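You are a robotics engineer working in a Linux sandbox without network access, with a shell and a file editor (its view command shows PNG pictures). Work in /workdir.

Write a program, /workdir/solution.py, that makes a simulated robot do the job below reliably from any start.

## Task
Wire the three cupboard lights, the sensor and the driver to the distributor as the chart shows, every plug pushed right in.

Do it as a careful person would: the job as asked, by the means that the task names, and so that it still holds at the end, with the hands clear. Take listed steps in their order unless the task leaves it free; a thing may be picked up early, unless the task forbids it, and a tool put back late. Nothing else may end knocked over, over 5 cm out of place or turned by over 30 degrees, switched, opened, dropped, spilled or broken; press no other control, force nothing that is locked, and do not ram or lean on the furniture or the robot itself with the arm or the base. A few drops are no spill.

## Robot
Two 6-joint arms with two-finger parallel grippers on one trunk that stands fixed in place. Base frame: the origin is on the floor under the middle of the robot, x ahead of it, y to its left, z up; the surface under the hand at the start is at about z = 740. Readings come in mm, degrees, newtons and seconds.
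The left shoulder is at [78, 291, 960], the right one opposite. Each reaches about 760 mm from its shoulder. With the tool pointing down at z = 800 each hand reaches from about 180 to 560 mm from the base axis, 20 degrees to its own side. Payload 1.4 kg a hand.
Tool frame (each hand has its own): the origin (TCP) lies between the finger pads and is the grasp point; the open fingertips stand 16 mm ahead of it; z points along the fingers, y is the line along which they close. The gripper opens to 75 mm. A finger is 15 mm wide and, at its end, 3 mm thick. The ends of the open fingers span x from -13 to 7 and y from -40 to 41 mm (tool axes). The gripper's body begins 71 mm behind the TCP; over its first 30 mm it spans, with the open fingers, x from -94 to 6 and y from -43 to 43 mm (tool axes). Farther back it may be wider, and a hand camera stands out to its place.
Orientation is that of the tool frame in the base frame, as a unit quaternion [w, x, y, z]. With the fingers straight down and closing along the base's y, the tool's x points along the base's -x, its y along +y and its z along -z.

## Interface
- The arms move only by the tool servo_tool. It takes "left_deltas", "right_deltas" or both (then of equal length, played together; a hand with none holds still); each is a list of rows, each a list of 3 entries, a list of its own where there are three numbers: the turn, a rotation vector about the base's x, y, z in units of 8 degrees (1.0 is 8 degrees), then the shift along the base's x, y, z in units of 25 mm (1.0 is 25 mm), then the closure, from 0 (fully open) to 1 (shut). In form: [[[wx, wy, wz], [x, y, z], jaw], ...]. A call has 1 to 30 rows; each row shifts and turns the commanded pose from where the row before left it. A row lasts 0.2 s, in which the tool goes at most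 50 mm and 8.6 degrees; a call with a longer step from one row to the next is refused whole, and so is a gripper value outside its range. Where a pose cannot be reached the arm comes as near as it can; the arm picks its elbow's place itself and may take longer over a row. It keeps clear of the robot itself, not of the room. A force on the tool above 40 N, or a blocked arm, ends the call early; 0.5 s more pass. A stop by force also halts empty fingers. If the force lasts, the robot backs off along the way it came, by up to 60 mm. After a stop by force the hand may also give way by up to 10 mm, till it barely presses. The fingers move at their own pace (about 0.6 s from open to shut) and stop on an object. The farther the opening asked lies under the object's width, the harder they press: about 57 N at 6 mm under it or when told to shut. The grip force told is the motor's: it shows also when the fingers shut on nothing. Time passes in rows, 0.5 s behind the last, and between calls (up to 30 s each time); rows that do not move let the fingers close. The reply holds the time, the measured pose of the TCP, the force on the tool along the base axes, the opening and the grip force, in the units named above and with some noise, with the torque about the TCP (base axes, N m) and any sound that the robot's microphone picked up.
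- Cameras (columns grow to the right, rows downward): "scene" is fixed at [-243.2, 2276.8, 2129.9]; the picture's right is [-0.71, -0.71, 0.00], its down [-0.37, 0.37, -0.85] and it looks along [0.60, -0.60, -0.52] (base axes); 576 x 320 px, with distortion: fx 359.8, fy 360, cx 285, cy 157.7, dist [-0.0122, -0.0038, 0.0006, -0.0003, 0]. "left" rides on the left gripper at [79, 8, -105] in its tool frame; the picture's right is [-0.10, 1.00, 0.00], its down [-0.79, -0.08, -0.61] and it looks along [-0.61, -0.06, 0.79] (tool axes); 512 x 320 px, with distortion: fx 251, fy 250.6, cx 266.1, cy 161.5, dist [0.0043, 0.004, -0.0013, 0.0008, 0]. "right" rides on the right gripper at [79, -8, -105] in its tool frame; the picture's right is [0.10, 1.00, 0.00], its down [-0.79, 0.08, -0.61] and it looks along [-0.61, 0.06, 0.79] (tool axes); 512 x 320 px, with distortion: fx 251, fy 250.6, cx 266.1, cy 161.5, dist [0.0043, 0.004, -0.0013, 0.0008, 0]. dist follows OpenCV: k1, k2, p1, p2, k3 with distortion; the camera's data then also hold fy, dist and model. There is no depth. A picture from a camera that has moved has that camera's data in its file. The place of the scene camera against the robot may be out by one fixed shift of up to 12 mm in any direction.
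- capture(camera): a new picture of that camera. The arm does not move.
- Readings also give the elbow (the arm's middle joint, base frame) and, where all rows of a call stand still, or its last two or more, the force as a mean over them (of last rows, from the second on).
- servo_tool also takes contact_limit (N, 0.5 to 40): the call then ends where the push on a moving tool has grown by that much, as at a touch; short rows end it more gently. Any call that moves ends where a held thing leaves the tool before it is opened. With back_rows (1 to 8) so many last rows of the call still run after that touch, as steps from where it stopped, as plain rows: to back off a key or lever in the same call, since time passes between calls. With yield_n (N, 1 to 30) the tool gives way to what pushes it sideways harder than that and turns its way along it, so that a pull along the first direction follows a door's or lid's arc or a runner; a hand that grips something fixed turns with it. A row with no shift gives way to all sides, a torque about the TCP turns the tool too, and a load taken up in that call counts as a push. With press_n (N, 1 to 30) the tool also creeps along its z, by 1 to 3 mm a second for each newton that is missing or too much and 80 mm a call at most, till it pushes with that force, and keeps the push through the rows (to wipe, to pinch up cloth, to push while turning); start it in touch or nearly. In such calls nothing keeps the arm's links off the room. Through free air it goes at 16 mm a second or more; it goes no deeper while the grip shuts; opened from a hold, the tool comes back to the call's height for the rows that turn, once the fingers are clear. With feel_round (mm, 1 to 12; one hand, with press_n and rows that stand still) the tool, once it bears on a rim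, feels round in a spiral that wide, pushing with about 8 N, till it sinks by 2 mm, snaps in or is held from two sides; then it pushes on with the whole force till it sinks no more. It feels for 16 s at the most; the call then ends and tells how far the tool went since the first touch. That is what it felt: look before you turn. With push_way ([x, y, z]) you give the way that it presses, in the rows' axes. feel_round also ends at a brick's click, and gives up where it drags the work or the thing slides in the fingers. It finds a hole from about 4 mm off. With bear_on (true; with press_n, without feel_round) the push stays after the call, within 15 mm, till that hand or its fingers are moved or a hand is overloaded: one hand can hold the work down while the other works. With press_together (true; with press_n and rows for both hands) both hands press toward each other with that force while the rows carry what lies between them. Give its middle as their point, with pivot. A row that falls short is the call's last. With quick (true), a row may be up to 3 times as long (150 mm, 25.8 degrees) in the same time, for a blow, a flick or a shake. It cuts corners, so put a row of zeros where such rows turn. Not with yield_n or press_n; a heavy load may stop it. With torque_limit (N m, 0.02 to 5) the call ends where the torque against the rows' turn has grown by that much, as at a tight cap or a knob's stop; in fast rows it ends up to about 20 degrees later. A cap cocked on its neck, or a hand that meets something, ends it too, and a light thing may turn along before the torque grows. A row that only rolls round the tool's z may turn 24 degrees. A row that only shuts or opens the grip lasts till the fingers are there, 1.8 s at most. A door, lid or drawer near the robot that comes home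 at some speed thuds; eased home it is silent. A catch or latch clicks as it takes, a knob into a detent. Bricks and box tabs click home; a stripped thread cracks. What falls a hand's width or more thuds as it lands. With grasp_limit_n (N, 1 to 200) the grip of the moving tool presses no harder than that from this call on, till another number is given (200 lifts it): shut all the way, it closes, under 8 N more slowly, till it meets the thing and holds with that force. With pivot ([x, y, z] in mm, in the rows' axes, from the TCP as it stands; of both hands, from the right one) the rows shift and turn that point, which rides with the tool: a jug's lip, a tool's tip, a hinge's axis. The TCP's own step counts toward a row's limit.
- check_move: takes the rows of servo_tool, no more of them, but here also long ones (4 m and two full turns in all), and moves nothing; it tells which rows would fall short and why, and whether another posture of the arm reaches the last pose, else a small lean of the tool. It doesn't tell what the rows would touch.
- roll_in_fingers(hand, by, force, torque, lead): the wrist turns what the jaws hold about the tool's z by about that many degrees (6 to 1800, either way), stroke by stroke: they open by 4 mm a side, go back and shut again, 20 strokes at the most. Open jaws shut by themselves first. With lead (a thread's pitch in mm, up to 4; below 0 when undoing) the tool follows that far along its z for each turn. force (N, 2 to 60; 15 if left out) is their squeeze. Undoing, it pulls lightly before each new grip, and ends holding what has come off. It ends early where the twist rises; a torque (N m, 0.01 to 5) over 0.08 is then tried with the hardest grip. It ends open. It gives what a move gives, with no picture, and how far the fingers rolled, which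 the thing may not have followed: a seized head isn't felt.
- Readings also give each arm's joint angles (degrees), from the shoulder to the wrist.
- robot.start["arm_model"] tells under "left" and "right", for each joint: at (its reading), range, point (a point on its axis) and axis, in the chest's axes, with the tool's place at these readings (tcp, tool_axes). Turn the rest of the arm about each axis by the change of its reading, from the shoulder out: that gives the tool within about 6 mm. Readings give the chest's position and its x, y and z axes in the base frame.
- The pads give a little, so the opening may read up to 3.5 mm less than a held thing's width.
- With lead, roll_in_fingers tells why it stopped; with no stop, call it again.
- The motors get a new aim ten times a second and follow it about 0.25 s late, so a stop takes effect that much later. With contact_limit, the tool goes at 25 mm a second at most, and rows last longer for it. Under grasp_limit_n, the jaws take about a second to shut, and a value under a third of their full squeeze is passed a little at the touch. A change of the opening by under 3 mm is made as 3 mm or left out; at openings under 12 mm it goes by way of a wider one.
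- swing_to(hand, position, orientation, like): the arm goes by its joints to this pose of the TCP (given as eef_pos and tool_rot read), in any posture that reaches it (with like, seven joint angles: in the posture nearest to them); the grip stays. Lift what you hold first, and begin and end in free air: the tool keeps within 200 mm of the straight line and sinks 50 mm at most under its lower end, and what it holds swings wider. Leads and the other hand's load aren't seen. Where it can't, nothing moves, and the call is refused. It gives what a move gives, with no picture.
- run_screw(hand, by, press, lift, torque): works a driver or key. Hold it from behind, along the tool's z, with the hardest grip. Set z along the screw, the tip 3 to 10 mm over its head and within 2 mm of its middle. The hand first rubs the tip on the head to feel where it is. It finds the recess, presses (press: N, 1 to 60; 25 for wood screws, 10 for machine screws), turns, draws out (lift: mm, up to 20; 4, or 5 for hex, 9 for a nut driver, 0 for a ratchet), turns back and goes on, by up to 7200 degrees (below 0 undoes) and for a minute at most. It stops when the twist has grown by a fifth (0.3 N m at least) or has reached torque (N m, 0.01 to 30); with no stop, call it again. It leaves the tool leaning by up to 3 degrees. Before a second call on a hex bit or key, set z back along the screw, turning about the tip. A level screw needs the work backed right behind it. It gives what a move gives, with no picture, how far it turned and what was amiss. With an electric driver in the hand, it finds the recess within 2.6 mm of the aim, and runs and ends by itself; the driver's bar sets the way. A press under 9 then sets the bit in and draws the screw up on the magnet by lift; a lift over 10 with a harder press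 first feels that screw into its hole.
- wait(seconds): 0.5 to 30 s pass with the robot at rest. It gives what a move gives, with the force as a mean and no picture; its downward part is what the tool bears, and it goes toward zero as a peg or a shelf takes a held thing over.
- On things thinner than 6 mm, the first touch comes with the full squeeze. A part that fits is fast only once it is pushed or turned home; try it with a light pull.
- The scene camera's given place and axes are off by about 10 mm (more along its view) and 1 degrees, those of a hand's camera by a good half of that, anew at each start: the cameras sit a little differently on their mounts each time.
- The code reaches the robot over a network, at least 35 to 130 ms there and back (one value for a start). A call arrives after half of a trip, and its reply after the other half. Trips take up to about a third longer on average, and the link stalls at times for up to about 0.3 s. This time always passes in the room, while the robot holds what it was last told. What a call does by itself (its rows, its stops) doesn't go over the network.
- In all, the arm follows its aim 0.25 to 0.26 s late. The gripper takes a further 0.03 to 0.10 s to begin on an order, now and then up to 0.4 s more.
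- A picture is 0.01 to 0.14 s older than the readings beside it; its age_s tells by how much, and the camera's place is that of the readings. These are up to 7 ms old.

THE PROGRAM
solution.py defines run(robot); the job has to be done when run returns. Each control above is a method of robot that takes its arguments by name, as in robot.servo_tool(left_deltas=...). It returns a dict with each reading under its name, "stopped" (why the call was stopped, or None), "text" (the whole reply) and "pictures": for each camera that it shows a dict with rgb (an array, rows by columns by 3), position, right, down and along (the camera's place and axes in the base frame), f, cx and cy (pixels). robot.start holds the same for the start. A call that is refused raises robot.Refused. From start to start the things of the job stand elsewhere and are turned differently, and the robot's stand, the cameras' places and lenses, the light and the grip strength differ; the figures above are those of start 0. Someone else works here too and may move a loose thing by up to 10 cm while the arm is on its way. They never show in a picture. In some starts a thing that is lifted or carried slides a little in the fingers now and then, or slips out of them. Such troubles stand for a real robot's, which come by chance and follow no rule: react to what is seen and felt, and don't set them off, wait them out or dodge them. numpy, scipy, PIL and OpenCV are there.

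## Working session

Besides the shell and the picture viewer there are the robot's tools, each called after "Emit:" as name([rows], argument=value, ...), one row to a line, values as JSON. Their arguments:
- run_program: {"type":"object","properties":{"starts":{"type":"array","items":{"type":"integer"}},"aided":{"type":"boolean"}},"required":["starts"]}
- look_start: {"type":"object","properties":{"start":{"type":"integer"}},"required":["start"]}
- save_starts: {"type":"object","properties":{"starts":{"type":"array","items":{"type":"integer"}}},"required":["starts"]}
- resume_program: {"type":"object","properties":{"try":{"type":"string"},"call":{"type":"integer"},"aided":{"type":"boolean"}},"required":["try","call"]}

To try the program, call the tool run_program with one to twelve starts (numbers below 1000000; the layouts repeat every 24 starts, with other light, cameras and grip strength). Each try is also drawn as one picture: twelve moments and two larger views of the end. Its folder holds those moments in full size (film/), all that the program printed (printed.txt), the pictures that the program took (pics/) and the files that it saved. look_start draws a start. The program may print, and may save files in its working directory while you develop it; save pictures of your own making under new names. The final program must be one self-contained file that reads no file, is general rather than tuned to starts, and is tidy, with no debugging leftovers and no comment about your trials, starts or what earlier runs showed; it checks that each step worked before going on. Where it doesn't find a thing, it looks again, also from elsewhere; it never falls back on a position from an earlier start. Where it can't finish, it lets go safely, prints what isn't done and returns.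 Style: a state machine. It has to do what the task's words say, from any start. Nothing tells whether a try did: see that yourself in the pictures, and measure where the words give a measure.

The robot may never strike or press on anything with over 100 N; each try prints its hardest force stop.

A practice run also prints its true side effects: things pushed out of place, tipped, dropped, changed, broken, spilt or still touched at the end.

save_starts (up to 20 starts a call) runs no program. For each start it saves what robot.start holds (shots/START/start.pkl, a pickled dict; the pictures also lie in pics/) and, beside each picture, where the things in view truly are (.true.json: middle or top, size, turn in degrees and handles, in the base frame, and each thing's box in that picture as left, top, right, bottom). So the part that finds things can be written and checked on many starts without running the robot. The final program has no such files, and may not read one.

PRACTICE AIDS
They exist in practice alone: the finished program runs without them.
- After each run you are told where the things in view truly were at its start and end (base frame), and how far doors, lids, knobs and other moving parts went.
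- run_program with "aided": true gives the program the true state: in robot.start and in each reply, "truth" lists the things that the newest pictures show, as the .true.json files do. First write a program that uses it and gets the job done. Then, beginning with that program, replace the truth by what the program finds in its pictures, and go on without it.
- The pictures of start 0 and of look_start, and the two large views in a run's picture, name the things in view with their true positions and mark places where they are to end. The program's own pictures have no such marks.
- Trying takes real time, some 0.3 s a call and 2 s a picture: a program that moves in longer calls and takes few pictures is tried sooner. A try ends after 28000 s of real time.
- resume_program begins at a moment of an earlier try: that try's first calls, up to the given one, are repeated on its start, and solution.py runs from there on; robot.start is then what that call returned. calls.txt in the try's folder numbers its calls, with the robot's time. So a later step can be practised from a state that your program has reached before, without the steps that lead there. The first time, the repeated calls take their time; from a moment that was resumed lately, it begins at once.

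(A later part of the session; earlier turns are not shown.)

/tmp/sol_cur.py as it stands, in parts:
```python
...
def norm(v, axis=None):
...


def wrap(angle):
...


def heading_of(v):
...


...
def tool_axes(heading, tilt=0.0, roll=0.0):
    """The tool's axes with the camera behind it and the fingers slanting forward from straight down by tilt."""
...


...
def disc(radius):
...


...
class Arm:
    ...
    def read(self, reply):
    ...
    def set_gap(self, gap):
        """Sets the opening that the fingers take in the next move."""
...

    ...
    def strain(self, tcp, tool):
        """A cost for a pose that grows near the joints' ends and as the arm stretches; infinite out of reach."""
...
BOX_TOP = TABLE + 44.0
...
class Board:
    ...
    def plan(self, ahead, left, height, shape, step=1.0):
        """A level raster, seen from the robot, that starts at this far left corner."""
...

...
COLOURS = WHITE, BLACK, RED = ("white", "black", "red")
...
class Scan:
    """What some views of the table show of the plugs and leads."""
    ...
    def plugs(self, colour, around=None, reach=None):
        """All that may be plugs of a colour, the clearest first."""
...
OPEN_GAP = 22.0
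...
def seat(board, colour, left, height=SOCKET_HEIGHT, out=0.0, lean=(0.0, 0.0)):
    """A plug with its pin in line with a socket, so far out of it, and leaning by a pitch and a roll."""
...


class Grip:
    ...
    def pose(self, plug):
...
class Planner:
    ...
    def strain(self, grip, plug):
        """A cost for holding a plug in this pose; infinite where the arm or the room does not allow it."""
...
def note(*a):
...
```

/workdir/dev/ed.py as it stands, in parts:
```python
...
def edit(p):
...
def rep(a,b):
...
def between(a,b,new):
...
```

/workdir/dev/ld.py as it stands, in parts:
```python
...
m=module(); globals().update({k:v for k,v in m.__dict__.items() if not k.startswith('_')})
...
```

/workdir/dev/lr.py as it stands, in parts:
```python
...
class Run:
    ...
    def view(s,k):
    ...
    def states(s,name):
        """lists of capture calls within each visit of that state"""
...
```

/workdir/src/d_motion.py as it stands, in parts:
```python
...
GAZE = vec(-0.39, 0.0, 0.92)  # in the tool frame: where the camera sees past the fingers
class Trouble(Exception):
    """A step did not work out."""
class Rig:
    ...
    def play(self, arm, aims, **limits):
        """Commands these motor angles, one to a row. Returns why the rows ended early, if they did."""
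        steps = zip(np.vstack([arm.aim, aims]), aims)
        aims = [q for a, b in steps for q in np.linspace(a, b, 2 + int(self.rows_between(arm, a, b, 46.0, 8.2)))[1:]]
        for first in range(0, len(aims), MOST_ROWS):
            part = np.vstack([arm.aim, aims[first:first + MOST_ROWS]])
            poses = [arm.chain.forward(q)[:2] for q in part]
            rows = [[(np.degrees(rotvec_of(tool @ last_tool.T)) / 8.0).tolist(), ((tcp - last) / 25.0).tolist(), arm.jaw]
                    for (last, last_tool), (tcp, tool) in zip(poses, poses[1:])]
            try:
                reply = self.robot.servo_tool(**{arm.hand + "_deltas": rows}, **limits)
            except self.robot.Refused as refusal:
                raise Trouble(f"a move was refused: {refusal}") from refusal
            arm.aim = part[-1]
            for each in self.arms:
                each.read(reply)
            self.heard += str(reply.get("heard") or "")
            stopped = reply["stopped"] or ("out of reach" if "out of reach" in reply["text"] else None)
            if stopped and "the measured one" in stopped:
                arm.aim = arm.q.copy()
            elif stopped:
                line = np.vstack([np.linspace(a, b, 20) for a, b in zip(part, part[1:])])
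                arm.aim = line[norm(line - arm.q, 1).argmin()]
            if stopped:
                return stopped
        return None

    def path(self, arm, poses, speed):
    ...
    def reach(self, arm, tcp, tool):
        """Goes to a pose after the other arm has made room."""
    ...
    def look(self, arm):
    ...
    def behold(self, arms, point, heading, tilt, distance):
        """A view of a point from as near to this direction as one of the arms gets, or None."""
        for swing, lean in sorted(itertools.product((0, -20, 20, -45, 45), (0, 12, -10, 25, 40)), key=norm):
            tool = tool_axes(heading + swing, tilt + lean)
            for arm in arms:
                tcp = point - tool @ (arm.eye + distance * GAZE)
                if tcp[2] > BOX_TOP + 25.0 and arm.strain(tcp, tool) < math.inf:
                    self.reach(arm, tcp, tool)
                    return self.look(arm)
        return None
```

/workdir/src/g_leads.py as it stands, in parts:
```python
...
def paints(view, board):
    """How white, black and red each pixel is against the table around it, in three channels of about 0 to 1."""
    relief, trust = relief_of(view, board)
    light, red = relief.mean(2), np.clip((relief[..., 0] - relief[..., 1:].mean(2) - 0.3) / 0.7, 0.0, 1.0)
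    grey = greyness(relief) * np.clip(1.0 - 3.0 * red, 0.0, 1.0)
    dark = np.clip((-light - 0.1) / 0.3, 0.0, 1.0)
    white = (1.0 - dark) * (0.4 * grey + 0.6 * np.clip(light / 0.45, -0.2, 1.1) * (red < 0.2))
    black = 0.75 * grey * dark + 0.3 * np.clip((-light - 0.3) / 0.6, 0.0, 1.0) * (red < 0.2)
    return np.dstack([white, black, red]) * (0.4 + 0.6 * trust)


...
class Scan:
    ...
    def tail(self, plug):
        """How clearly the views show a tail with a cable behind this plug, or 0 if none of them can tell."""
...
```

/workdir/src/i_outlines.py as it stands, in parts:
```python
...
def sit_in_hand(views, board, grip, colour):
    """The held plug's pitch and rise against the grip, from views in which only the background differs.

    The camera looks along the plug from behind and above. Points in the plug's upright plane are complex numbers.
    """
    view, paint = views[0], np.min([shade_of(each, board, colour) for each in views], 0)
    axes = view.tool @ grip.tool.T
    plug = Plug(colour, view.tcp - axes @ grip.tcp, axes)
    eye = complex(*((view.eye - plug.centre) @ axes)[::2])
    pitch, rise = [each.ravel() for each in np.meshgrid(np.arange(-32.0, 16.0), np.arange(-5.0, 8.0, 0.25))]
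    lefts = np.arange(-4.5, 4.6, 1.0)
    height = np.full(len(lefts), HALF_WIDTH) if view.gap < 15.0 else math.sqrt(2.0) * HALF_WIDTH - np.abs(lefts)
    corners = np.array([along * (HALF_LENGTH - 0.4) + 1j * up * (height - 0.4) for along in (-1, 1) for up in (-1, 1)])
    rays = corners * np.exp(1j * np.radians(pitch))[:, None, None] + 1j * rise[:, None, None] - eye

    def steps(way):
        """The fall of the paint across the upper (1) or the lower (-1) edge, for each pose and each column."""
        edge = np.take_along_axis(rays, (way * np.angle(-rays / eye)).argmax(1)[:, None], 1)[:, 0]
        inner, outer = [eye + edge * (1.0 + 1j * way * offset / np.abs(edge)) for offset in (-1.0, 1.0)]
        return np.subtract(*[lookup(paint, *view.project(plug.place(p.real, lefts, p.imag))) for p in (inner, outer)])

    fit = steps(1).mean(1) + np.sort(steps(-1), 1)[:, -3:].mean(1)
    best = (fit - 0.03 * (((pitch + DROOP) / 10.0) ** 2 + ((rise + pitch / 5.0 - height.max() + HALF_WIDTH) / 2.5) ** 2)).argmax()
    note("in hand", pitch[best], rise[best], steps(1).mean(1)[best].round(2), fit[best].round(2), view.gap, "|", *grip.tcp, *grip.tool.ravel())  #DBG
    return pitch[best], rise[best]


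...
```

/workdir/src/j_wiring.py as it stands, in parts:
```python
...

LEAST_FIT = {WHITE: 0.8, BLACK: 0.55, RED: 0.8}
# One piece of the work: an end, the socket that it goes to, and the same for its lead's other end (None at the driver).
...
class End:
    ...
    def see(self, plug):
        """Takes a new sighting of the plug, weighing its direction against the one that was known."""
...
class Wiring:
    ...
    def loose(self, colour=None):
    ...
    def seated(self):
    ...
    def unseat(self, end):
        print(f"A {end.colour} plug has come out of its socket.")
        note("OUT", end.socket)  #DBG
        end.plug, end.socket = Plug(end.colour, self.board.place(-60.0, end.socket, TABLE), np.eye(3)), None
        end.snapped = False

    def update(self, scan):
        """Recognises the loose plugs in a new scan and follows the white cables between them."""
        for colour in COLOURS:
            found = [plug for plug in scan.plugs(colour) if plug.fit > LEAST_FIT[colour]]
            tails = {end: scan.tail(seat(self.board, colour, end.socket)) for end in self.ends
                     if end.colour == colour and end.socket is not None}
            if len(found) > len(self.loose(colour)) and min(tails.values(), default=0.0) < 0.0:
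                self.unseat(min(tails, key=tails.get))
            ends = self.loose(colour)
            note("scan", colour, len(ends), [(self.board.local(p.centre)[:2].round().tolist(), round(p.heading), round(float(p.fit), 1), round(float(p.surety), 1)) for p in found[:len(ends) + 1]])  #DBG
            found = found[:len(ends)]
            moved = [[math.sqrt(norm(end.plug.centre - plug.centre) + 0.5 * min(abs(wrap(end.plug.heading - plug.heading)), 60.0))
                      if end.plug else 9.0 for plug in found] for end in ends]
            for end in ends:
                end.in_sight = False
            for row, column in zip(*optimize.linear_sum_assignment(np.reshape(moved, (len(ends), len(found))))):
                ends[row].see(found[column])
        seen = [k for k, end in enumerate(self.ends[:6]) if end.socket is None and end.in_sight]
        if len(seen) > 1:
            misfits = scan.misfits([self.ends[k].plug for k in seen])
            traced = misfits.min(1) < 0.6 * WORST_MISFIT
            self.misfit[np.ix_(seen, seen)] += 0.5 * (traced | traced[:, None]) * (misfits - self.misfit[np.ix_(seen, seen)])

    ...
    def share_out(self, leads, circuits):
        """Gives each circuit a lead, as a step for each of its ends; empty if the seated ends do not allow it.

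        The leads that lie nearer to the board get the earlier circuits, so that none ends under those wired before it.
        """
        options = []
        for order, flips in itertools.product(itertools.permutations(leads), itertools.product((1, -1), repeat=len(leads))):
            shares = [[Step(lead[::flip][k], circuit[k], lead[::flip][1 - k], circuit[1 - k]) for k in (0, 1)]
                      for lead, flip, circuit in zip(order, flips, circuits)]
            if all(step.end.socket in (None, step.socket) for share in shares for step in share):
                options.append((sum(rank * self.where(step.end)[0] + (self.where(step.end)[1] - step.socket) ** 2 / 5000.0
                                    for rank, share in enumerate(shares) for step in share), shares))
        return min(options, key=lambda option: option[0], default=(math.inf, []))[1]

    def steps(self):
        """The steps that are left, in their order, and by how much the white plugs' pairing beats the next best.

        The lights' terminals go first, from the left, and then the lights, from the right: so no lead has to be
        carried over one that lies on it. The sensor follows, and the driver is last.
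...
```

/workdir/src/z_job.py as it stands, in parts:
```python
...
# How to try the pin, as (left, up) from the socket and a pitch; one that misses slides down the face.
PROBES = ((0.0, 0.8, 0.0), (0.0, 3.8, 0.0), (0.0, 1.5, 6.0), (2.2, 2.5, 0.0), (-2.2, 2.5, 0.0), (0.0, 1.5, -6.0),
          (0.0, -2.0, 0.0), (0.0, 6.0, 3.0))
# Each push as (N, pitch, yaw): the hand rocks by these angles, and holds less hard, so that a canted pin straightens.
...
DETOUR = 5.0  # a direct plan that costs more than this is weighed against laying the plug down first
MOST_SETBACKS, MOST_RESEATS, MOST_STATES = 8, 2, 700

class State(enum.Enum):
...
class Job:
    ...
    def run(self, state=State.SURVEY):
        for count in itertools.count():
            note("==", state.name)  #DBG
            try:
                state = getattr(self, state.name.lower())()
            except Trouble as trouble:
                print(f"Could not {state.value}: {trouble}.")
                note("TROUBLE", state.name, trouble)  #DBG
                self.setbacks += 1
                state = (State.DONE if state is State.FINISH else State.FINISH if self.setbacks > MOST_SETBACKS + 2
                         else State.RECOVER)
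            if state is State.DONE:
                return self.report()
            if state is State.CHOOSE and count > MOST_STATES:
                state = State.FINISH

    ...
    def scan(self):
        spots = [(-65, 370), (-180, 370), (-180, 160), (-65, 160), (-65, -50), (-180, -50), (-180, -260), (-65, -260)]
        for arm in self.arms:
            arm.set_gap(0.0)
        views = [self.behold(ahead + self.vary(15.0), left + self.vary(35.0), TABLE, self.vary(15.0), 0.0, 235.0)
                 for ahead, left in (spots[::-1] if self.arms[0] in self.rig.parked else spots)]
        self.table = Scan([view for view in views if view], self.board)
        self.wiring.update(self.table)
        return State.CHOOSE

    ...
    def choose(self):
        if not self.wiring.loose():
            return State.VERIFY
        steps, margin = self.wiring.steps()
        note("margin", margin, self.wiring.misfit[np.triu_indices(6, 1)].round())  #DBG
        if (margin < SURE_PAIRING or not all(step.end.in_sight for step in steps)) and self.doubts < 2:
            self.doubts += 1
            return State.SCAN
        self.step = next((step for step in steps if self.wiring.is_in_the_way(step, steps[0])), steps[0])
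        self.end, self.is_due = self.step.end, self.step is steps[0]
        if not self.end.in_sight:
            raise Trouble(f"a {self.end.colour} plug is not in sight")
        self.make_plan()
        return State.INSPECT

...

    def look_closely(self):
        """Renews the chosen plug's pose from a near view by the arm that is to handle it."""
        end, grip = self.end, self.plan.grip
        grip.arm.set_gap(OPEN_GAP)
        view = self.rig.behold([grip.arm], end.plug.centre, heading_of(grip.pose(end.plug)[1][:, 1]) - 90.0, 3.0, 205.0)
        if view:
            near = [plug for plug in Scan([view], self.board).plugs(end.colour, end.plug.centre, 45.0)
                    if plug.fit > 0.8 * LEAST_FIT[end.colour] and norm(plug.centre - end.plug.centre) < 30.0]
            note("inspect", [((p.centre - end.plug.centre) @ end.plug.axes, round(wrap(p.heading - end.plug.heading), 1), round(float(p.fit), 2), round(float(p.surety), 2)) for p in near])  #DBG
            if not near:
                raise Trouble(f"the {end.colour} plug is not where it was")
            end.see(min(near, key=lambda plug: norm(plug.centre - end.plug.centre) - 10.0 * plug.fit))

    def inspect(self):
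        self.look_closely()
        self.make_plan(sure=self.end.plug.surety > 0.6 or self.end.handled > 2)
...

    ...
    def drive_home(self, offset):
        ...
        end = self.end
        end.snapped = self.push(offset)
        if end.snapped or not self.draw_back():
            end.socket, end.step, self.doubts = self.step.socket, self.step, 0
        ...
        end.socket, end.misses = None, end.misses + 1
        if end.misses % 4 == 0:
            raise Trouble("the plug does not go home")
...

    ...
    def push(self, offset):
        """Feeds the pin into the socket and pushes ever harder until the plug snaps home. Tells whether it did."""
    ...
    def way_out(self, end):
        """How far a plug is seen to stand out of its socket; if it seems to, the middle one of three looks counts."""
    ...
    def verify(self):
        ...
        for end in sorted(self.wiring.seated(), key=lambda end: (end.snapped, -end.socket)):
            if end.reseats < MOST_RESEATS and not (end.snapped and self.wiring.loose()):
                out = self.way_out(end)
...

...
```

View /workdir/view/b.png

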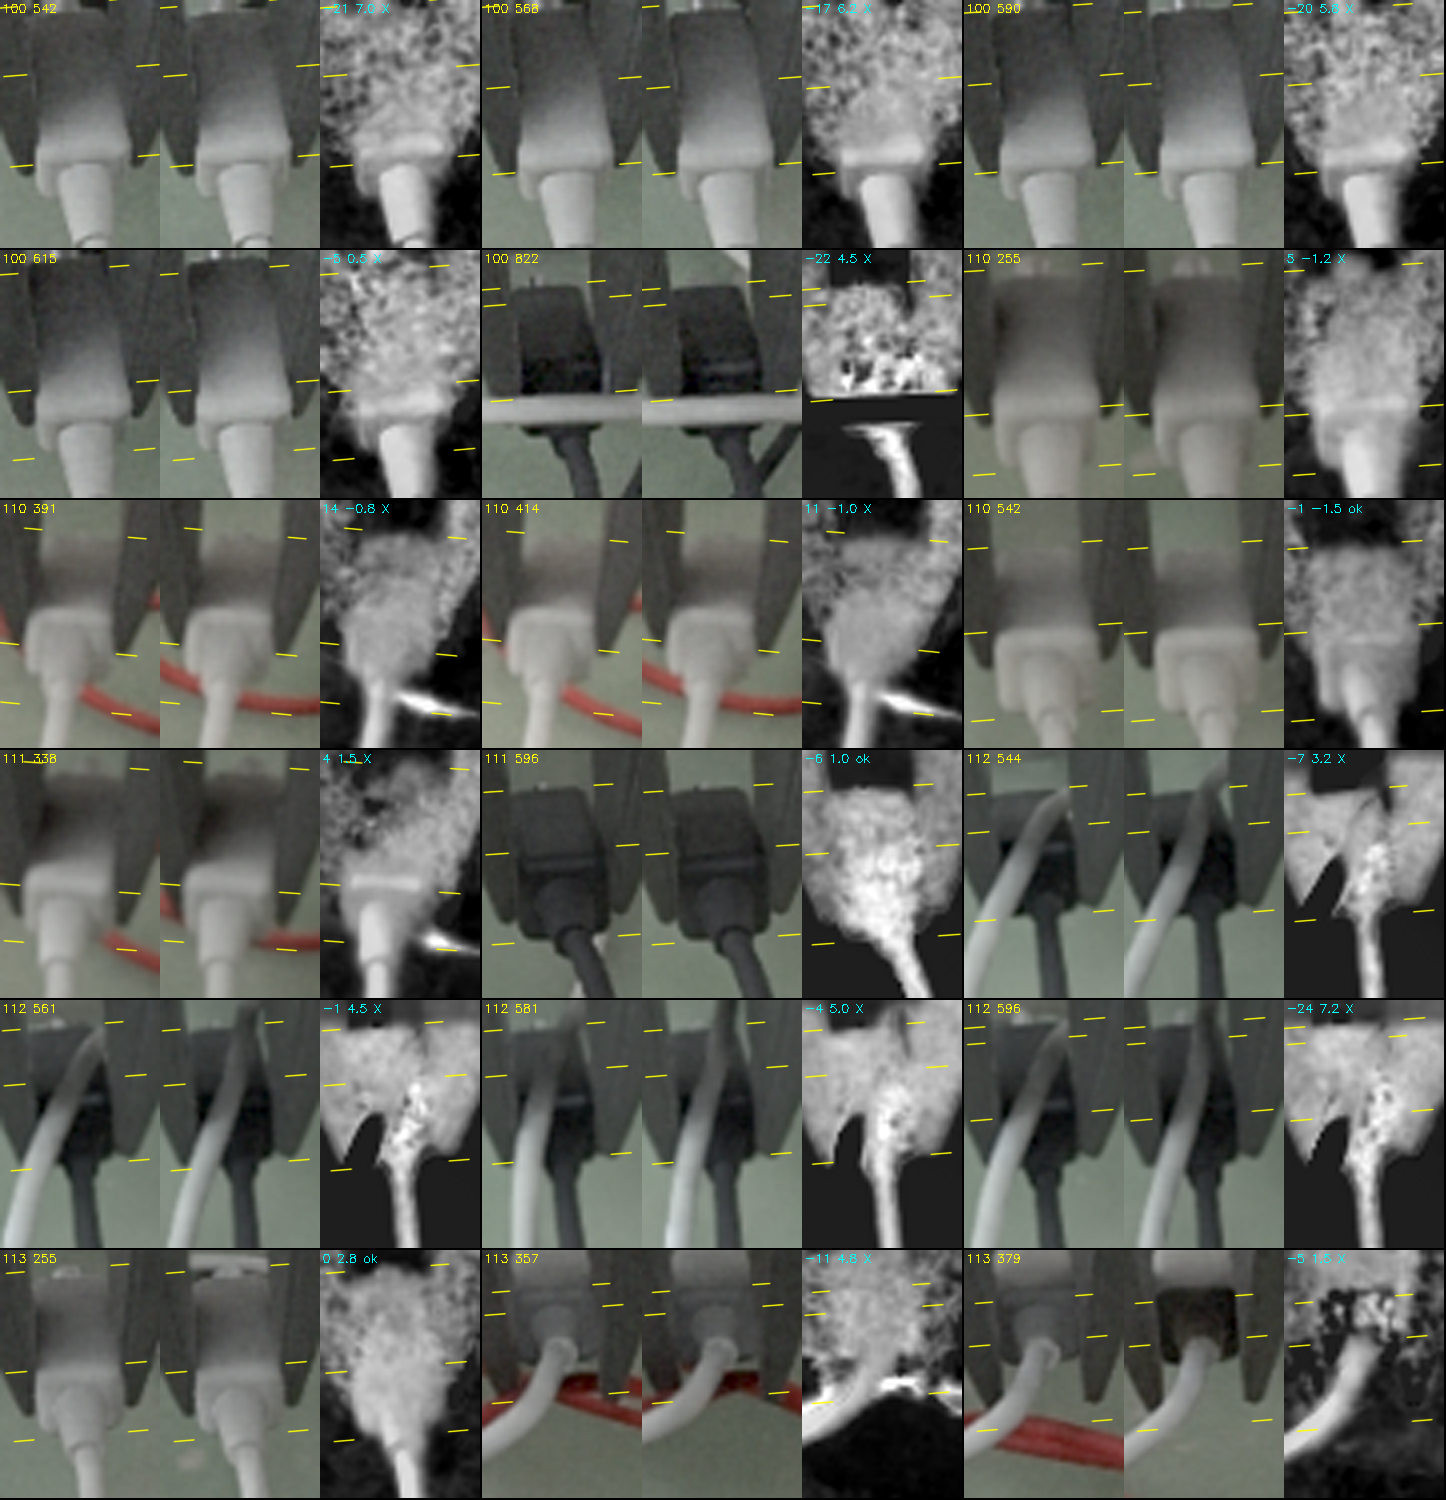

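```bash
cd /workdir && cat dev/ed.py && cat dev/pic.py && cat dev/t19.py && cat dev/ld.py && grep -n "scan black\|TROUBLE\|== SCAN\|== LAY" runs/025_start113/log.txt | tail -32 | cut -c1-200
```

```text
path=None
def edit(p):
    global s,path
    if path: open(path,'w').write(s)
    path=p and '/workdir/'+p
    if p: s=open(path).read()
def rep(a,b):
    global s
    assert s.count(a)==1,(s.count(a),a)
    s=s.replace(a,b)
def between(a,b,new):
    global s
    i=s.index(a); j=s.index(b,i); s=s[:i]+new+s[j:]
"""pic.py run scale cols call[@x0,y0,x1,y1]... : pictures taken at these calls (log numbering), turned upright"""
import sys,pickle,glob,os,cv2,numpy as np
run='/workdir/runs/'+sys.argv[1]; k=float(sys.argv[2]); cols=int(sys.argv[3])
start,calls=pickle.load(open(f'{run}/calls.pkl','rb'))
files=sorted([f for f in glob.glob(f'{run}/pics/*.png') if not os.path.basename(f).startswith('000_')],key=lambda f:int(os.path.basename(f).split('_')[0]))
own=[(i,p) for i,c in enumerate(calls,1) if not isinstance(c[2],str) for p in c[2]['pictures'].values()]
new=[p for i,p in own if 'file' not in p]
for p,f in zip(new,files[len(files)-len(new):]): p['file']=f
F={i:p['file'] for i,p in own}; ims=[]
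for a in sys.argv[4:]:
    n,_,box=a.partition('@')
    ns=[i for i in F if int(n.split('-')[0])<=i<=int(n.split('-')[1])] if '-' in n else [max(i for i in F if i<=int(n))]
    for n in ns:
        im=cv2.imread(F[n])[::-1,::-1]
        if box: x0,y0,x1,y1=map(int,box.split(',')); im=im[y0:y1,x0:x1]
        im=cv2.resize(np.ascontiguousarray(im),None,fx=k,fy=k,interpolation=cv2.INTER_CUBIC)
        if os.environ.get('G'): im=np.uint8(255*(im/255.)**float(os.environ['G']))
        cv2.putText(im,str(n),(3,14),0,.5,(0,255,255),1); ims.append(im)
h=max(i.shape[0] for i in ims)+2; w=max(i.shape[1] for i in ims)+2; M=np.zeros((h*-(-len(ims)//cols),w*cols,3),'u1')
for j,i in enumerate(ims): M[j//cols*h:j//cols*h+i.shape[0],j%cols*w:j%cols*w+i.shape[1]]=i
cv2.imwrite('/workdir/view/a.png',M)
"""t19.py RUN:scanindex ... : colour mosaics of scans"""
exec(open('/workdir/dev/lr.py').read())
out=[]
for a in sys.argv[1:]:
    n,i,*h=a.split(':'); R=Run(n); g=R.states('SCAN')[int(i)]; vs=[R.view(k) for k in g]
    grid=R.board.plan(30.0,TABLE_LEFT-20,TABLE+(float(h[0]) if h else 3.0),(200,600),1.45)
    im,q=mosaic(vs,grid.points(),sharpness=10.); im=(np.exp(im)-10).clip(0,255); im=(255*(im/np.percentile(im,99.5)).clip(0,1)**.8).astype('u1').copy()
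    cv2.putText(im,f'{n[-2:]} #{i} {g[-1]}',(2,12),0,.45,(255,255,0)); out.append(im)
save(out,2,'b')
import sys; sys.path.insert(0,'/workdir/dev')
from rp import *
import time,json
m=module(); globals().update({k:v for k,v in m.__dict__.items() if not k.startswith('_')})
def load(s):
    D=pickle.load(open(f'/workdir/dev/D{s}.pkl','rb'))
    for v in D['V']: v.log=np.log(v.rgb.astype(np.float32)+10)
    return D['V'],D['board'],D['arms']
def save(ims,cols=1,name='a'):
    ims=[np.clip(np.dstack([i]*3) if i.ndim==2 else i,0,255).astype('u1') for i in ims]
    h=max(i.shape[0] for i in ims)+2; w=max(i.shape[1] for i in ims)+2; M=np.zeros((h*-(-len(ims)//cols),w*cols,3),'u1')
    for k,i in enumerate(ims): M[k//cols*h:k//cols*h+i.shape[0],k%cols*w:k%cols*w+i.shape[1]]=i
    cv2.imwrite(f'/workdir/view/{name}.png',M[:,:,::-1])
def zoom(i,k): return cv2.resize(np.ascontiguousarray(i),None,fx=k,fy=k,interpolation=cv2.INTER_CUBIC)
436:[662 1114s] == SCAN
438:[679 1136s] scan black 2 [([-52.0, 65.0], 15, 1.2, 1.1)]
442:[679 1136s] == SCAN
444:[696 1157s] scan black 2 [([-54.0, 66.0], 28, 1.0, 0.3)]
494:[748 1250s] == SCAN
496:[765 1271s] scan black 1 []
500:[765 1271s] == SCAN
502:[782 1292s] scan black 1 []
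506:[782 1292s] == SCAN
508:[799 1314s] scan black 1 [([-50.0, 142.0], -29, 0.6, 1.1)]
515:[803 1323s] TROUBLE INSPECT the black plug is not where it was
517:[805 1326s] == SCAN
519:[822 1347s] scan black 1 []
523:[822 1347s] TROUBLE CHOOSE a black plug is not in sight
525:[823 1350s] == SCAN
527:[840 1370s] scan black 1 [([-49.0, 140.0], -29, 0.6, 1.1)]
534:[843 1375s] TROUBLE INSPECT the black plug is not where it was
536:[845 1378s] == SCAN
538:[862 1398s] scan black 1 []
542:[862 1398s] TROUBLE CHOOSE a black plug is not in sight
544:[863 1401s] == SCAN
546:[880 1421s] scan black 1 []
550:[880 1421s] TROUBLE CHOOSE a black plug is not in sight
552:[881 1424s] == SCAN
554:[898 1445s] scan black 1 []
558:[898 1445s] TROUBLE CHOOSE a black plug is not in sight
560:[899 1448s] == SCAN
562:[916 1468s] scan black 1 [([-49.0, 142.0], -29, 0.6, 1.1)]
569:[919 1474s] TROUBLE INSPECT the black plug is not where it was
571:[921 1476s] == SCAN
573:[938 1497s] scan black 1 []
577:[938 1497s] TROUBLE CHOOSE a black plug is not in sight
```

```bash
cd /workdir && G=0.8 python3 dev/pic.py 025_start113 1.5 2 803 843 789-793 | head; python3 dev/t19.py 025_start113:-2 025_start100:-3 025_start112:-5 025_start105:-3
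```

```text
(no output)
```

View /workdir/view/a.png

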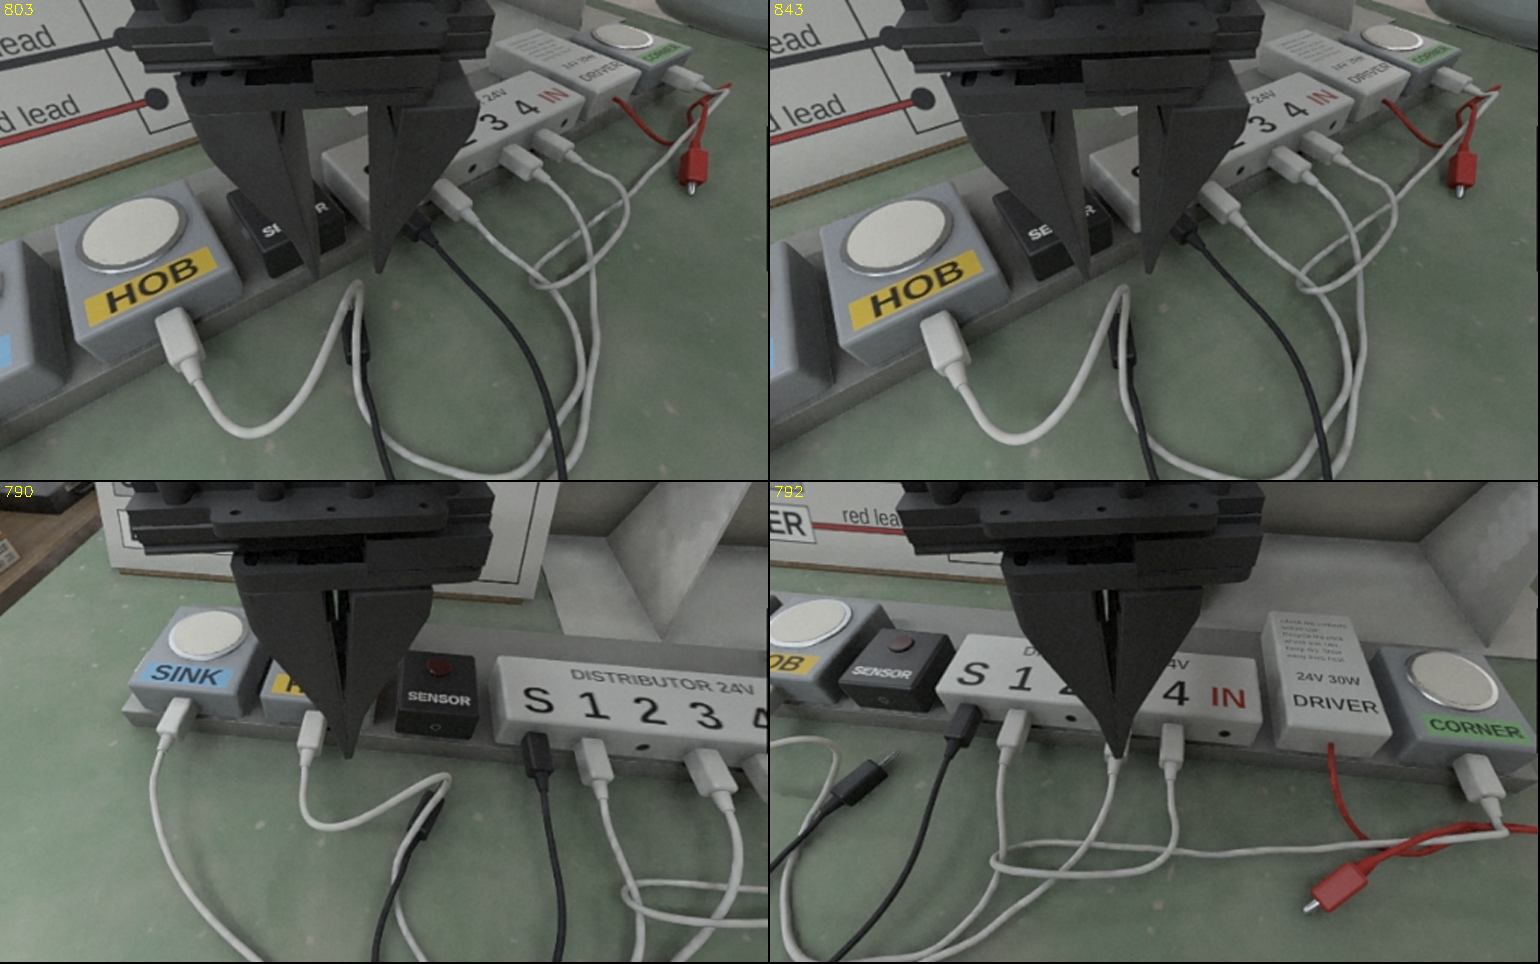

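View /workdir/view/b.png

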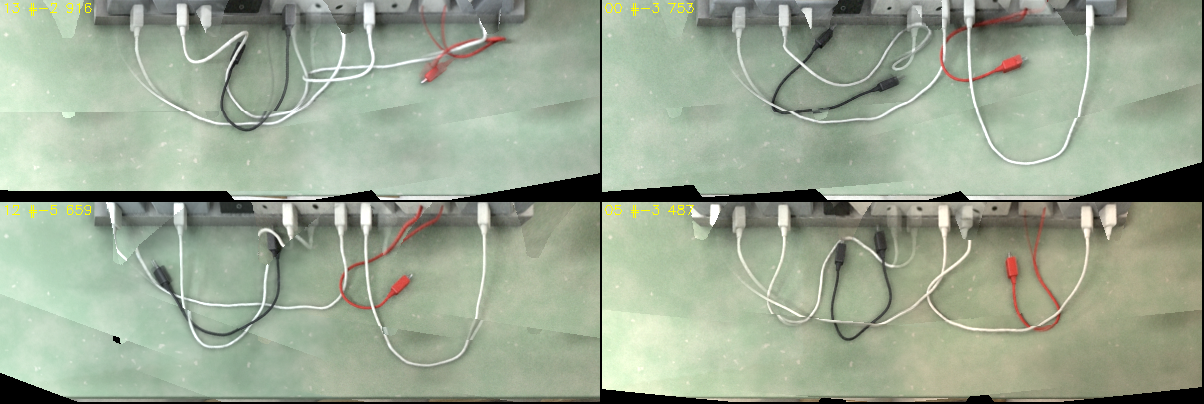

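```bash
cd /workdir && cat > dev/t38.py <<'EOF'
"""t38.py RUN.. : plug fits with and without bridging, over all scans and close looks"""
exec(open('/workdir/dev/lr.py').read())
plain=m.paints
def bridged(view,board,r=6):
    found=plain(view,board).astype('f4'); pos=np.maximum(found,0)
    cover=np.clip(cv2.dilate(pos.sum(2,keepdims=True)-pos,disc(1))/0.5,0,1)
    return found+cover*(cv2.morphologyEx(found,cv2.MORPH_CLOSE,disc(r))-found)
if __name__=='__main__':
  for n in sys.argv[1:]:
    R=Run(n); need={}
    for l in R.log:
        if '] scan ' in l: t=l.split('] scan ')[1].split(); need[int(l[1:].split()[0]),t[0]]=int(t[1])
    G=R.states('SCAN')
    for g in G[::int(os.environ.get('E',2))]:
        vs=[R.view(k) for k in g]; res={}
        for nm,f in (('a',plain),('b',bridged)):
            m.paints=f; S=Scan(vs,R.board)
            for c in COLOURS:
                k=need.get((g[-1],c),0); F=[p.fit for p in S.plugs(c)]+[0]*8
                res[nm,c]=(F[k-1] if k else 9,F[k])
        print(n[-3:],g[-1],'  '.join(f"{c[0]} {res['a',c][0]:.2f}/{res['a',c][1]:.2f}>{res['b',c][0]:.2f}/{res['b',c][1]:.2f}" for c in COLOURS),flush=True)
EOF
(E=3 timeout 500 python3 dev/t38.py 025_start113 025_start100 025_start105 > /tmp/a.txt &  E=3 timeout 500 python3 dev/t38.py 025_start112 025_start110 025_start103 > /tmp/b.txt; wait); cat /tmp/a.txt /tmp/b.txt
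```

```text
113 91 w 1.68/0.39>1.67/0.44  b 0.92/0.00>0.91/0.00  r 1.99/0.16>1.99/0.16
113 228 w 1.90/0.56>1.87/0.61  b 1.23/0.00>1.21/0.00  r 1.92/0.17>1.92/0.17
113 451 w 1.41/0.74>1.39/0.74  b 1.26/0.00>1.26/0.00  r 1.93/0.00>1.92/0.00
113 581 w 1.87/0.90>1.86/0.90  b 0.55/0.00>0.82/0.17  r 1.73/0.38>1.73/0.53
113 662 w 9.00/1.01>9.00/1.01  b 0.51/0.00>0.86/0.27  r 1.64/0.43>1.64/0.40
113 765 w 9.00/0.78>9.00/0.78  b 0.55/0.36>0.99/0.36  r 1.75/0.45>1.74/0.48
113 822 w 9.00/0.67>9.00/0.67  b 0.50/0.24>0.93/0.27  r 1.57/0.62>1.57/0.81
113 880 w 9.00/0.63>9.00/0.63  b 0.52/0.26>0.88/0.41  r 1.59/0.58>1.59/0.76
113 938 w 9.00/0.73>9.00/0.73  b 0.45/0.25>0.79/0.25  r 1.59/0.57>1.59/0.72
100 88 w 1.16/0.41>1.17/0.43  b 1.29/0.00>1.29/0.17  r 1.53/0.17>1.52/0.17
100 218 w 1.24/0.62>1.22/0.62  b 1.56/0.00>1.54/0.18  r 1.90/0.22>1.89/0.22
100 351 w 1.21/0.84>1.20/0.84  b 1.52/0.00>1.50/0.29  r 1.57/0.00>1.57/0.00
100 704 w 1.33/0.51>1.32/0.50  b 0.98/0.00>0.91/0.25  r 1.48/0.45>1.49/0.45
100 879 w 9.00/0.61>9.00/0.62  b 9.00/0.44>9.00/0.44  r 1.47/0.36>1.46/0.36
105 84 w 1.42/0.48>1.45/0.71  b 0.96/0.00>0.96/0.14  r 1.38/0.17>1.39/0.17
105 223 w 1.57/0.67>1.56/0.67  b 0.93/0.00>0.93/0.16  r 1.36/0.00>1.36/0.00
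105 361 w 1.63/0.68>1.62/0.66  b 1.00/0.00>0.97/0.00  r 1.36/0.00>1.36/0.00
105 487 w 9.00/0.71>9.00/0.71  b 1.02/0.00>1.02/0.14  r 1.36/0.00>1.36/0.00
112 92 w 0.86/0.29>0.85/0.33  b 1.51/0.15>1.50/0.15  r 1.82/0.22>1.81/0.22
112 244 w 1.79/0.63>1.79/0.63  b 1.01/0.00>1.01/0.18  r 1.76/0.00>1.76/0.00
112 394 w 1.82/0.84>1.81/0.84  b 1.03/0.00>1.03/0.17  r 1.81/0.24>1.81/0.24
112 530 w 9.00/0.80>9.00/0.79  b 1.04/0.18>1.07/0.20  r 1.82/0.00>1.82/0.00
112 686 w 9.00/0.87>9.00/0.87  b 0.62/0.00>0.91/0.16  r 1.67/0.00>1.67/0.00
112 843 w 9.00/0.84>9.00/0.84  b 9.00/0.26>9.00/0.26  r 1.81/0.00>1.81/0.00
110 88 w 1.47/0.41>1.45/0.44  b 0.94/0.10>0.94/0.14  r 1.71/0.00>1.72/0.00
110 240 w 1.66/0.51>1.62/0.51  b 0.87/0.17>0.87/0.17  r 1.69/0.00>1.69/0.00
110 374 w 1.58/0.81>1.57/0.81  b 0.97/0.00>0.97/0.00  r 1.63/0.00>1.53/0.00
110 578 w 1.71/0.92>1.71/0.92  b 0.93/0.17>0.92/0.16  r 1.69/0.00>1.59/0.00
110 725 w 9.00/0.97>9.00/0.97  b 9.00/0.40>9.00/0.40  r 1.38/0.00>1.38/0.00
103 92 w 0.83/0.14>0.82/0.19  b 0.77/0.30>0.77/0.30  r 1.59/0.19>1.61/0.19
103 192 w 0.82/0.00>0.82/0.00  b 1.05/0.14>1.05/0.16  r 1.62/0.22>1.63/0.22
103 273 w 1.47/0.15>1.41/0.15  b 1.12/0.00>1.10/0.00  r 1.61/0.24>1.62/0.24
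103 420 w 1.08/0.76>1.07/0.76  b 1.05/0.00>1.05/0.12  r 1.76/0.19>1.78/0.19
103 551 w 1.61/0.81>1.60/0.81  b 0.90/0.00>0.90/0.00  r 1.64/0.00>1.66/0.00
103 693 w 9.00/0.79>9.00/0.78  b 0.61/0.29>0.63/0.30  r 1.76/0.00>1.77/0.00
```

```bash
cd /workdir && grep -c "\] OUT" runs/025_*/log.txt | tr '\n' ' '; grep -h "in socket" runs/025_*/log.txt | awk '{print $5,$6,$7,$8}' | sort -k2,2n -k3,3n | awk '{k=$1" "$2; a[k]=a[k]" "$3"/"$4} END{for(k in a) print k":"a[k]}' | sort -k2,2n | cut -c1-330; cat src/e_board.py | sed -n 1,60p
```

```text
runs/025_start100/log.txt:0 runs/025_start101/log.txt:0 runs/025_start103/log.txt:0 runs/025_start105/log.txt:0 runs/025_start107/log.txt:0 runs/025_start109/log.txt:0 runs/025_start110/log.txt:0 runs/025_start111/log.txt:0 runs/025_start112/log.txt:0 runs/025_start113/log.txt:0 runs/025_start98/log.txt:0 runs/025_start99/log.txt:0 white -223.0: 1.0/0.98 1.5/0.97 2.0/0.97 2.0/0.97 2.0/0.98 2.0/0.98 3.0/0.96 3.0/0.97 3.5/0.97 5.5/0.98 6.0/0.95 6.0/0.96 6.0/0.97 7.0/0.93 8.5/0.96
red -80.0: 0.0/0.98 1.5/0.99 3.0/0.83 3.0/0.93 3.0/0.97 3.0/0.98 3.0/0.99 3.5/0.93 3.5/0.97 4.0/0.84 4.0/0.89 6.0/0.87 16.5/0.87
white -48.0: -2.5/0.9 0.5/0.96 1.0/0.96 1.0/0.98 1.5/0.97 2.0/0.97 2.0/0.97 2.5/0.97 2.5/0.97
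white -16.0: -7.5/0.93 -5.5/0.95 -3.5/0.34 -2.5/0.93 -1.0/0.87 -1.0/0.95 0.0/0.97 0.5/0.96 1.0/0.86 1.5/0.97 2.0/0.37 3.0/0.97 3.5/0.96 9.5/0.94 12.0/0.63 13.0/0.41 13.0/0.59
white 48.0: -3.0/0.91 -2.5/0.93 -2.0/0.81 -1.5/0.77 0.0/0.91 1.0/0.89 1.0/0.97 1.5/0.93 1.5/0.97 1.5/0.98 1.5/0.98 2.0/0.97 2.0/0.97 4.5/0.97 5.0/0.88 6.0/0.65 6.0/0.71 9.0/0.72 18.0/0.82
black 80.0: -5.5/0.8 -1.5/0.96 -0.5/0.94 -0.5/0.96 0.0/0.94 0.0/0.95 0.0/0.97 0.5/0.96 0.5/0.97 0.5/0.97 0.5/0.98 2.5/0.98 3.0/0.86
black 139.0: -1.0/0.97 -0.5/0.95 -0.5/0.96 -0.5/0.97 0.0/0.95 0.0/0.95 0.0/0.97 0.0/0.98 0.0/0.98 0.5/0.97 1.0/0.96 1.5/0.95 2.5/0.85
white 213.0: -3.0/0.9 -0.5/0.97 0.0/0.97 0.0/0.97 0.0/0.98 0.5/0.97 0.5/0.98 0.5/0.98 0.5/0.98 1.0/0.97 1.0/0.98 1.0/0.98 3.0/0.98
white 297.0: -1.5/0.98 -1.0/0.98 -1.0/0.98 -0.5/0.98 -0.5/0.98 0.0/0.97 0.0/0.98 0.0/0.98 0.0/0.98 0.5/0.98 1.0/0.98 1.5/0.98 2.0/0.98
# ----------------------------------------------------------------------------------------------------------------
# The board. Its frame: ahead of the boxes' faces, to the left of the distributor's middle, and height
# ----------------------------------------------------------------------------------------------------------------

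SOCKET_HEIGHT, PLATE_TOP = TABLE + 31.0, TABLE + 18.0
PLATE = (-4.0, -276.0, 344.0)  # front, right end, left end
LAMPS = (297.0, 213.0, -223.0)
SENSOR, DRIVER = 139.0, -144.0
TERMINALS = {"S": 80.0, "1": 48.0, "2": 16.0, "3": -16.0, "4": -48.0, "IN": -80.0}
# Each box as (middle, width, depth, brightness).
BOXES = [(left, 70, 80, 0.55) for left in LAMPS] + [(SENSOR, 50, 50, -0.4), (0, 200, 56, 1.0), (DRIVER, 60, 110, 1.0)]
BACK_WALL = 112.0  # the chart and other tall things stand behind this


def mosaic(views, points, image_of=lambda view: view.log, sharpness=4.0, least=0.0):
    """What the views show at these points, the near and steep ones counting most, and how well each point is seen."""
    total, weights, best = 0.0, 1e-12, 0.0
    for view in views:
        values, seen = view.sample(points, image_of(view))
        offset = view.eye - points
        quality = seen * np.maximum(200.0 * offset[..., 2] / (offset ** 2).sum(-1), 0.0)
        weight = (quality > least) * quality ** sharpness
        total, weights, best = total + values * weight[..., None], weights + weight, np.maximum(best, quality)
    return (total / weights[..., None]).astype(np.float32), best


def colourfulness(log_rgb):
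    return norm(log_rgb - log_rgb.mean(-1, keepdims=True), -1)


class Board:
    """Where the plate with the lamps, the sensor, the distributor and the driver lies."""

    def __init__(self, origin, heading):
        self.origin, self.heading = vec(origin[:2], 0.0), heading

    @property
    def axes(self):
        return frame(self.heading)

    def place(self, ahead, left, height=SOCKET_HEIGHT):
        return self.origin + np.stack(np.broadcast_arrays(ahead, left, height), -1) @ self.axes.T

    def local(self, points):
        return (points - self.origin) @ self.axes

    def plan(self, ahead, left, height, shape, step=1.0):
        """A level raster, seen from the robot, that starts at this far left corner."""
        return Grid(self.place(ahead, left, height), -self.axes[:, 0], -self.axes[:, 1], shape, step)

    @staticmethod
    def pattern(step):
        """The tops of the boxes as (brightness, colourfulness), from 84 mm ahead and 340 mm left."""
        ahead, left = np.meshgrid(84 - np.arange(0, 88, step), 340 - np.arange(0, 604, step), indexing="ij")
        picture = np.zeros(ahead.shape + (2,), np.float32)
        picture[..., 0] = 0.3
        for middle, width, depth, brightness in BOXES:
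            picture[(abs(left - middle) < width / 2) & (ahead > 0) & (ahead < depth), 0] = brightness
        for middle in LAMPS:
            picture[np.hypot(left - middle, ahead - 52) < 25, 0] = 1.1
```

```bash
cd /workdir && cat > /tmp/e.py <<'EOF'
exec(open('/workdir/dev/ed.py').read())
edit('src/g_leads.py')
rep('''    return np.dstack([white, black, red]) * (0.4 + 0.6 * trust)
''','''    return bridged(np.float32(np.dstack([white, black, red]) * (0.4 + 0.6 * trust)))


def bridged(paint):
    """The paints with each of them carried on under the cables of other colours that lie across it."""
    own = np.maximum(paint, 0.0)
    cover = np.clip(cv2.dilate(own.sum(2, keepdims=True) - own, disc(1)) / 0.5, 0.0, 1.0)
    return paint + cover * (cv2.morphologyEx(paint, cv2.MORPH_CLOSE, disc(6)) - paint)
''')
edit('src/i_outlines.py')
rep("np.arange(-32.0, 16.0)","np.arange(-32.0, 29.0)")
edit('src/j_wiring.py')
rep("RED: 0.8}","RED: 0.95}")
between("    def update(self, scan):","            ends = self.loose(colour)",'''    def update(self, scan, is_empty):
        """Recognises the loose plugs in a new scan and follows the white cables between them.

        One plug too many on the table may have been pulled out: is_empty looks at the socket that an end was put in.
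        """
        for colour in COLOURS:
            found = [plug for plug in scan.plugs(colour) if plug.fit > LEAST_FIT[colour]]
            for end in self.seated():
                if end.colour == colour and len(found) > len(self.loose(colour)):
                    if scan.tail(seat(self.board, colour, end.socket)) < 0.0 and is_empty(end):
                        self.unseat(end)
''')
rep("        end.snapped = False\n","        end.snapped, end.reseats = False, 0\n")
edit('src/d_motion.py')
between("        for swing, lean in sorted(itertools.product((0, -20","#END" if 0 else "        return None\n" if 0 else "                    return self.look(arm)",'''        options = []
        for swing, lean, (rank, arm) in itertools.product((0, -20, 20, -45, 45), (0, 12, -10, 25, 40), enumerate(arms)):
            tool = tool_axes(heading + swing, tilt + lean)
            tcp = point - tool @ (arm.eye + distance * GAZE)
            options.append((math.hypot(swing, lean) / 20.0 + 0.4 * rank, arm, tcp, tool))
        best, least = None, math.inf
        for cost, arm, tcp, tool in sorted(options, key=lambda option: option[0]):
            if cost < least and tcp[2] > BOX_TOP + 25.0:
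                cost += max(arm.strain(tcp, tool) - 1.0, 0.0)
                best, least = ((arm, tcp, tool), cost) if cost < least else (best, least)
        if best:
            self.reach(*best)
''')
rep('''                    return self.look(arm)
        return None
''','''        return best and self.look(best[0])
''')
edit('src/z_job.py')
rep('''PROBES = ((0.0, 0.8, 0.0), (0.0, 3.8, 0.0), (0.0, 1.5, 6.0), (2.2, 2.5, 0.0), (-2.2, 2.5, 0.0), (0.0, 1.5, -6.0),
          (0.0, -2.0, 0.0), (0.0, 6.0, 3.0))''','''PROBES = ((0.0, 0.8, 0.0), (0.0, 3.8, 0.0), (0.0, 1.5, 0.0), (2.2, 2.5, 0.0), (-2.2, 2.5, 0.0), (0.0, 1.5, 6.0),
          (0.0, 1.5, -6.0), (0.0, -2.0, 0.0), (0.0, 2.5, 0.0), (0.0, 6.0, 3.0))''')
rep("MOST_SETBACKS, MOST_RESEATS, MOST_STATES = 8, 2, 700","MOST_SETBACKS, MOST_RESEATS, MOST_STATES = 8, 4, 700")
rep("if state is State.CHOOSE and count > MOST_STATES:","if state in (State.CHOOSE, State.VERIFY) and count > MOST_STATES:")
rep("self.wiring.update(self.table)","self.wiring.update(self.table, lambda end: self.way_out(end) == math.inf)")
rep('''        if not self.end.in_sight:
            raise''','''        if not self.end.plug:
            raise''')
between("    def look_closely(self):","    def inspect(self):",'''    def look_closely(self):
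        """Renews the chosen plug's pose from a near view by the arm that is to handle it, if need be from the sides."""
        end, grip = self.end, self.plan.grip
        grip.arm.set_gap(OPEN_GAP)
        heading = heading_of(grip.pose(end.plug)[1][:, 1]) - 90.0
        for swing, tilt in ((0.0, 3.0), (55.0, 15.0), (-55.0, 15.0)):
            view = self.rig.behold([grip.arm], end.plug.centre, heading + swing, tilt, 205.0)
            near = [plug for plug in (Scan([view], self.board).plugs(end.colour, end.plug.centre, 45.0) if view else [])
                    if plug.fit > 0.8 * LEAST_FIT[end.colour] and norm(plug.centre - end.plug.centre) < 30.0]
            note("inspect", [((p.centre - end.plug.centre) @ end.plug.axes, round(wrap(p.heading - end.plug.heading), 1), round(float(p.fit), 2), round(float(p.surety), 2)) for p in near])  #DBG
            if near:
                return end.see(min(near, key=lambda plug: norm(plug.centre - end.plug.centre) - 10.0 * plug.fit))
        raise Trouble(f"the {end.colour} plug is not where it was")

''')
rep('''        end.snapped = self.push(offset)
''','''        if self.push(offset):
            end.snapped, end.reseats = True, 0
''')
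rep("if end.misses % 4 == 0:","if end.misses % 2 == 0:")
rep("            if end.reseats < MOST_RESEATS and not (end.snapped and self.wiring.loose()):","            if end.reseats < (int(not self.wiring.loose()) if end.snapped else MOST_RESEATS):")
edit(None)
EOF
python3 /tmp/e.py && tail -22 src/d_motion.py && python3 dev/build.py dev && C=542,568,590,615,822,391,414,544,561 K=4 M=9 python3 dev/ih5.py 025_start100 025_start110 025_start112
```

```text
        self.travel(arm, tcp, tool)

    def look(self, arm):
        picture = self.robot.capture(camera=arm.hand)["pictures"][arm.hand]
        arm.read_picture(picture)
        return View(picture, arm)

    def behold(self, arms, point, heading, tilt, distance):
        """A view of a point from as near to this direction as one of the arms gets, or None."""
        options = []
        for swing, lean, (rank, arm) in itertools.product((0, -20, 20, -45, 45), (0, 12, -10, 25, 40), enumerate(arms)):
            tool = tool_axes(heading + swing, tilt + lean)
            tcp = point - tool @ (arm.eye + distance * GAZE)
            options.append((math.hypot(swing, lean) / 20.0 + 0.4 * rank, arm, tcp, tool))
        best, least = None, math.inf
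        for cost, arm, tcp, tool in sorted(options, key=lambda option: option[0]):
            if cost < least and tcp[2] > BOX_TOP + 25.0:
                cost += max(arm.strain(tcp, tool) - 1.0, 0.0)
                best, least = ((arm, tcp, tool), cost) if cost < least else (best, least)
        if best:
            self.reach(*best)
        return best and self.look(best[0])
2237 lines
```

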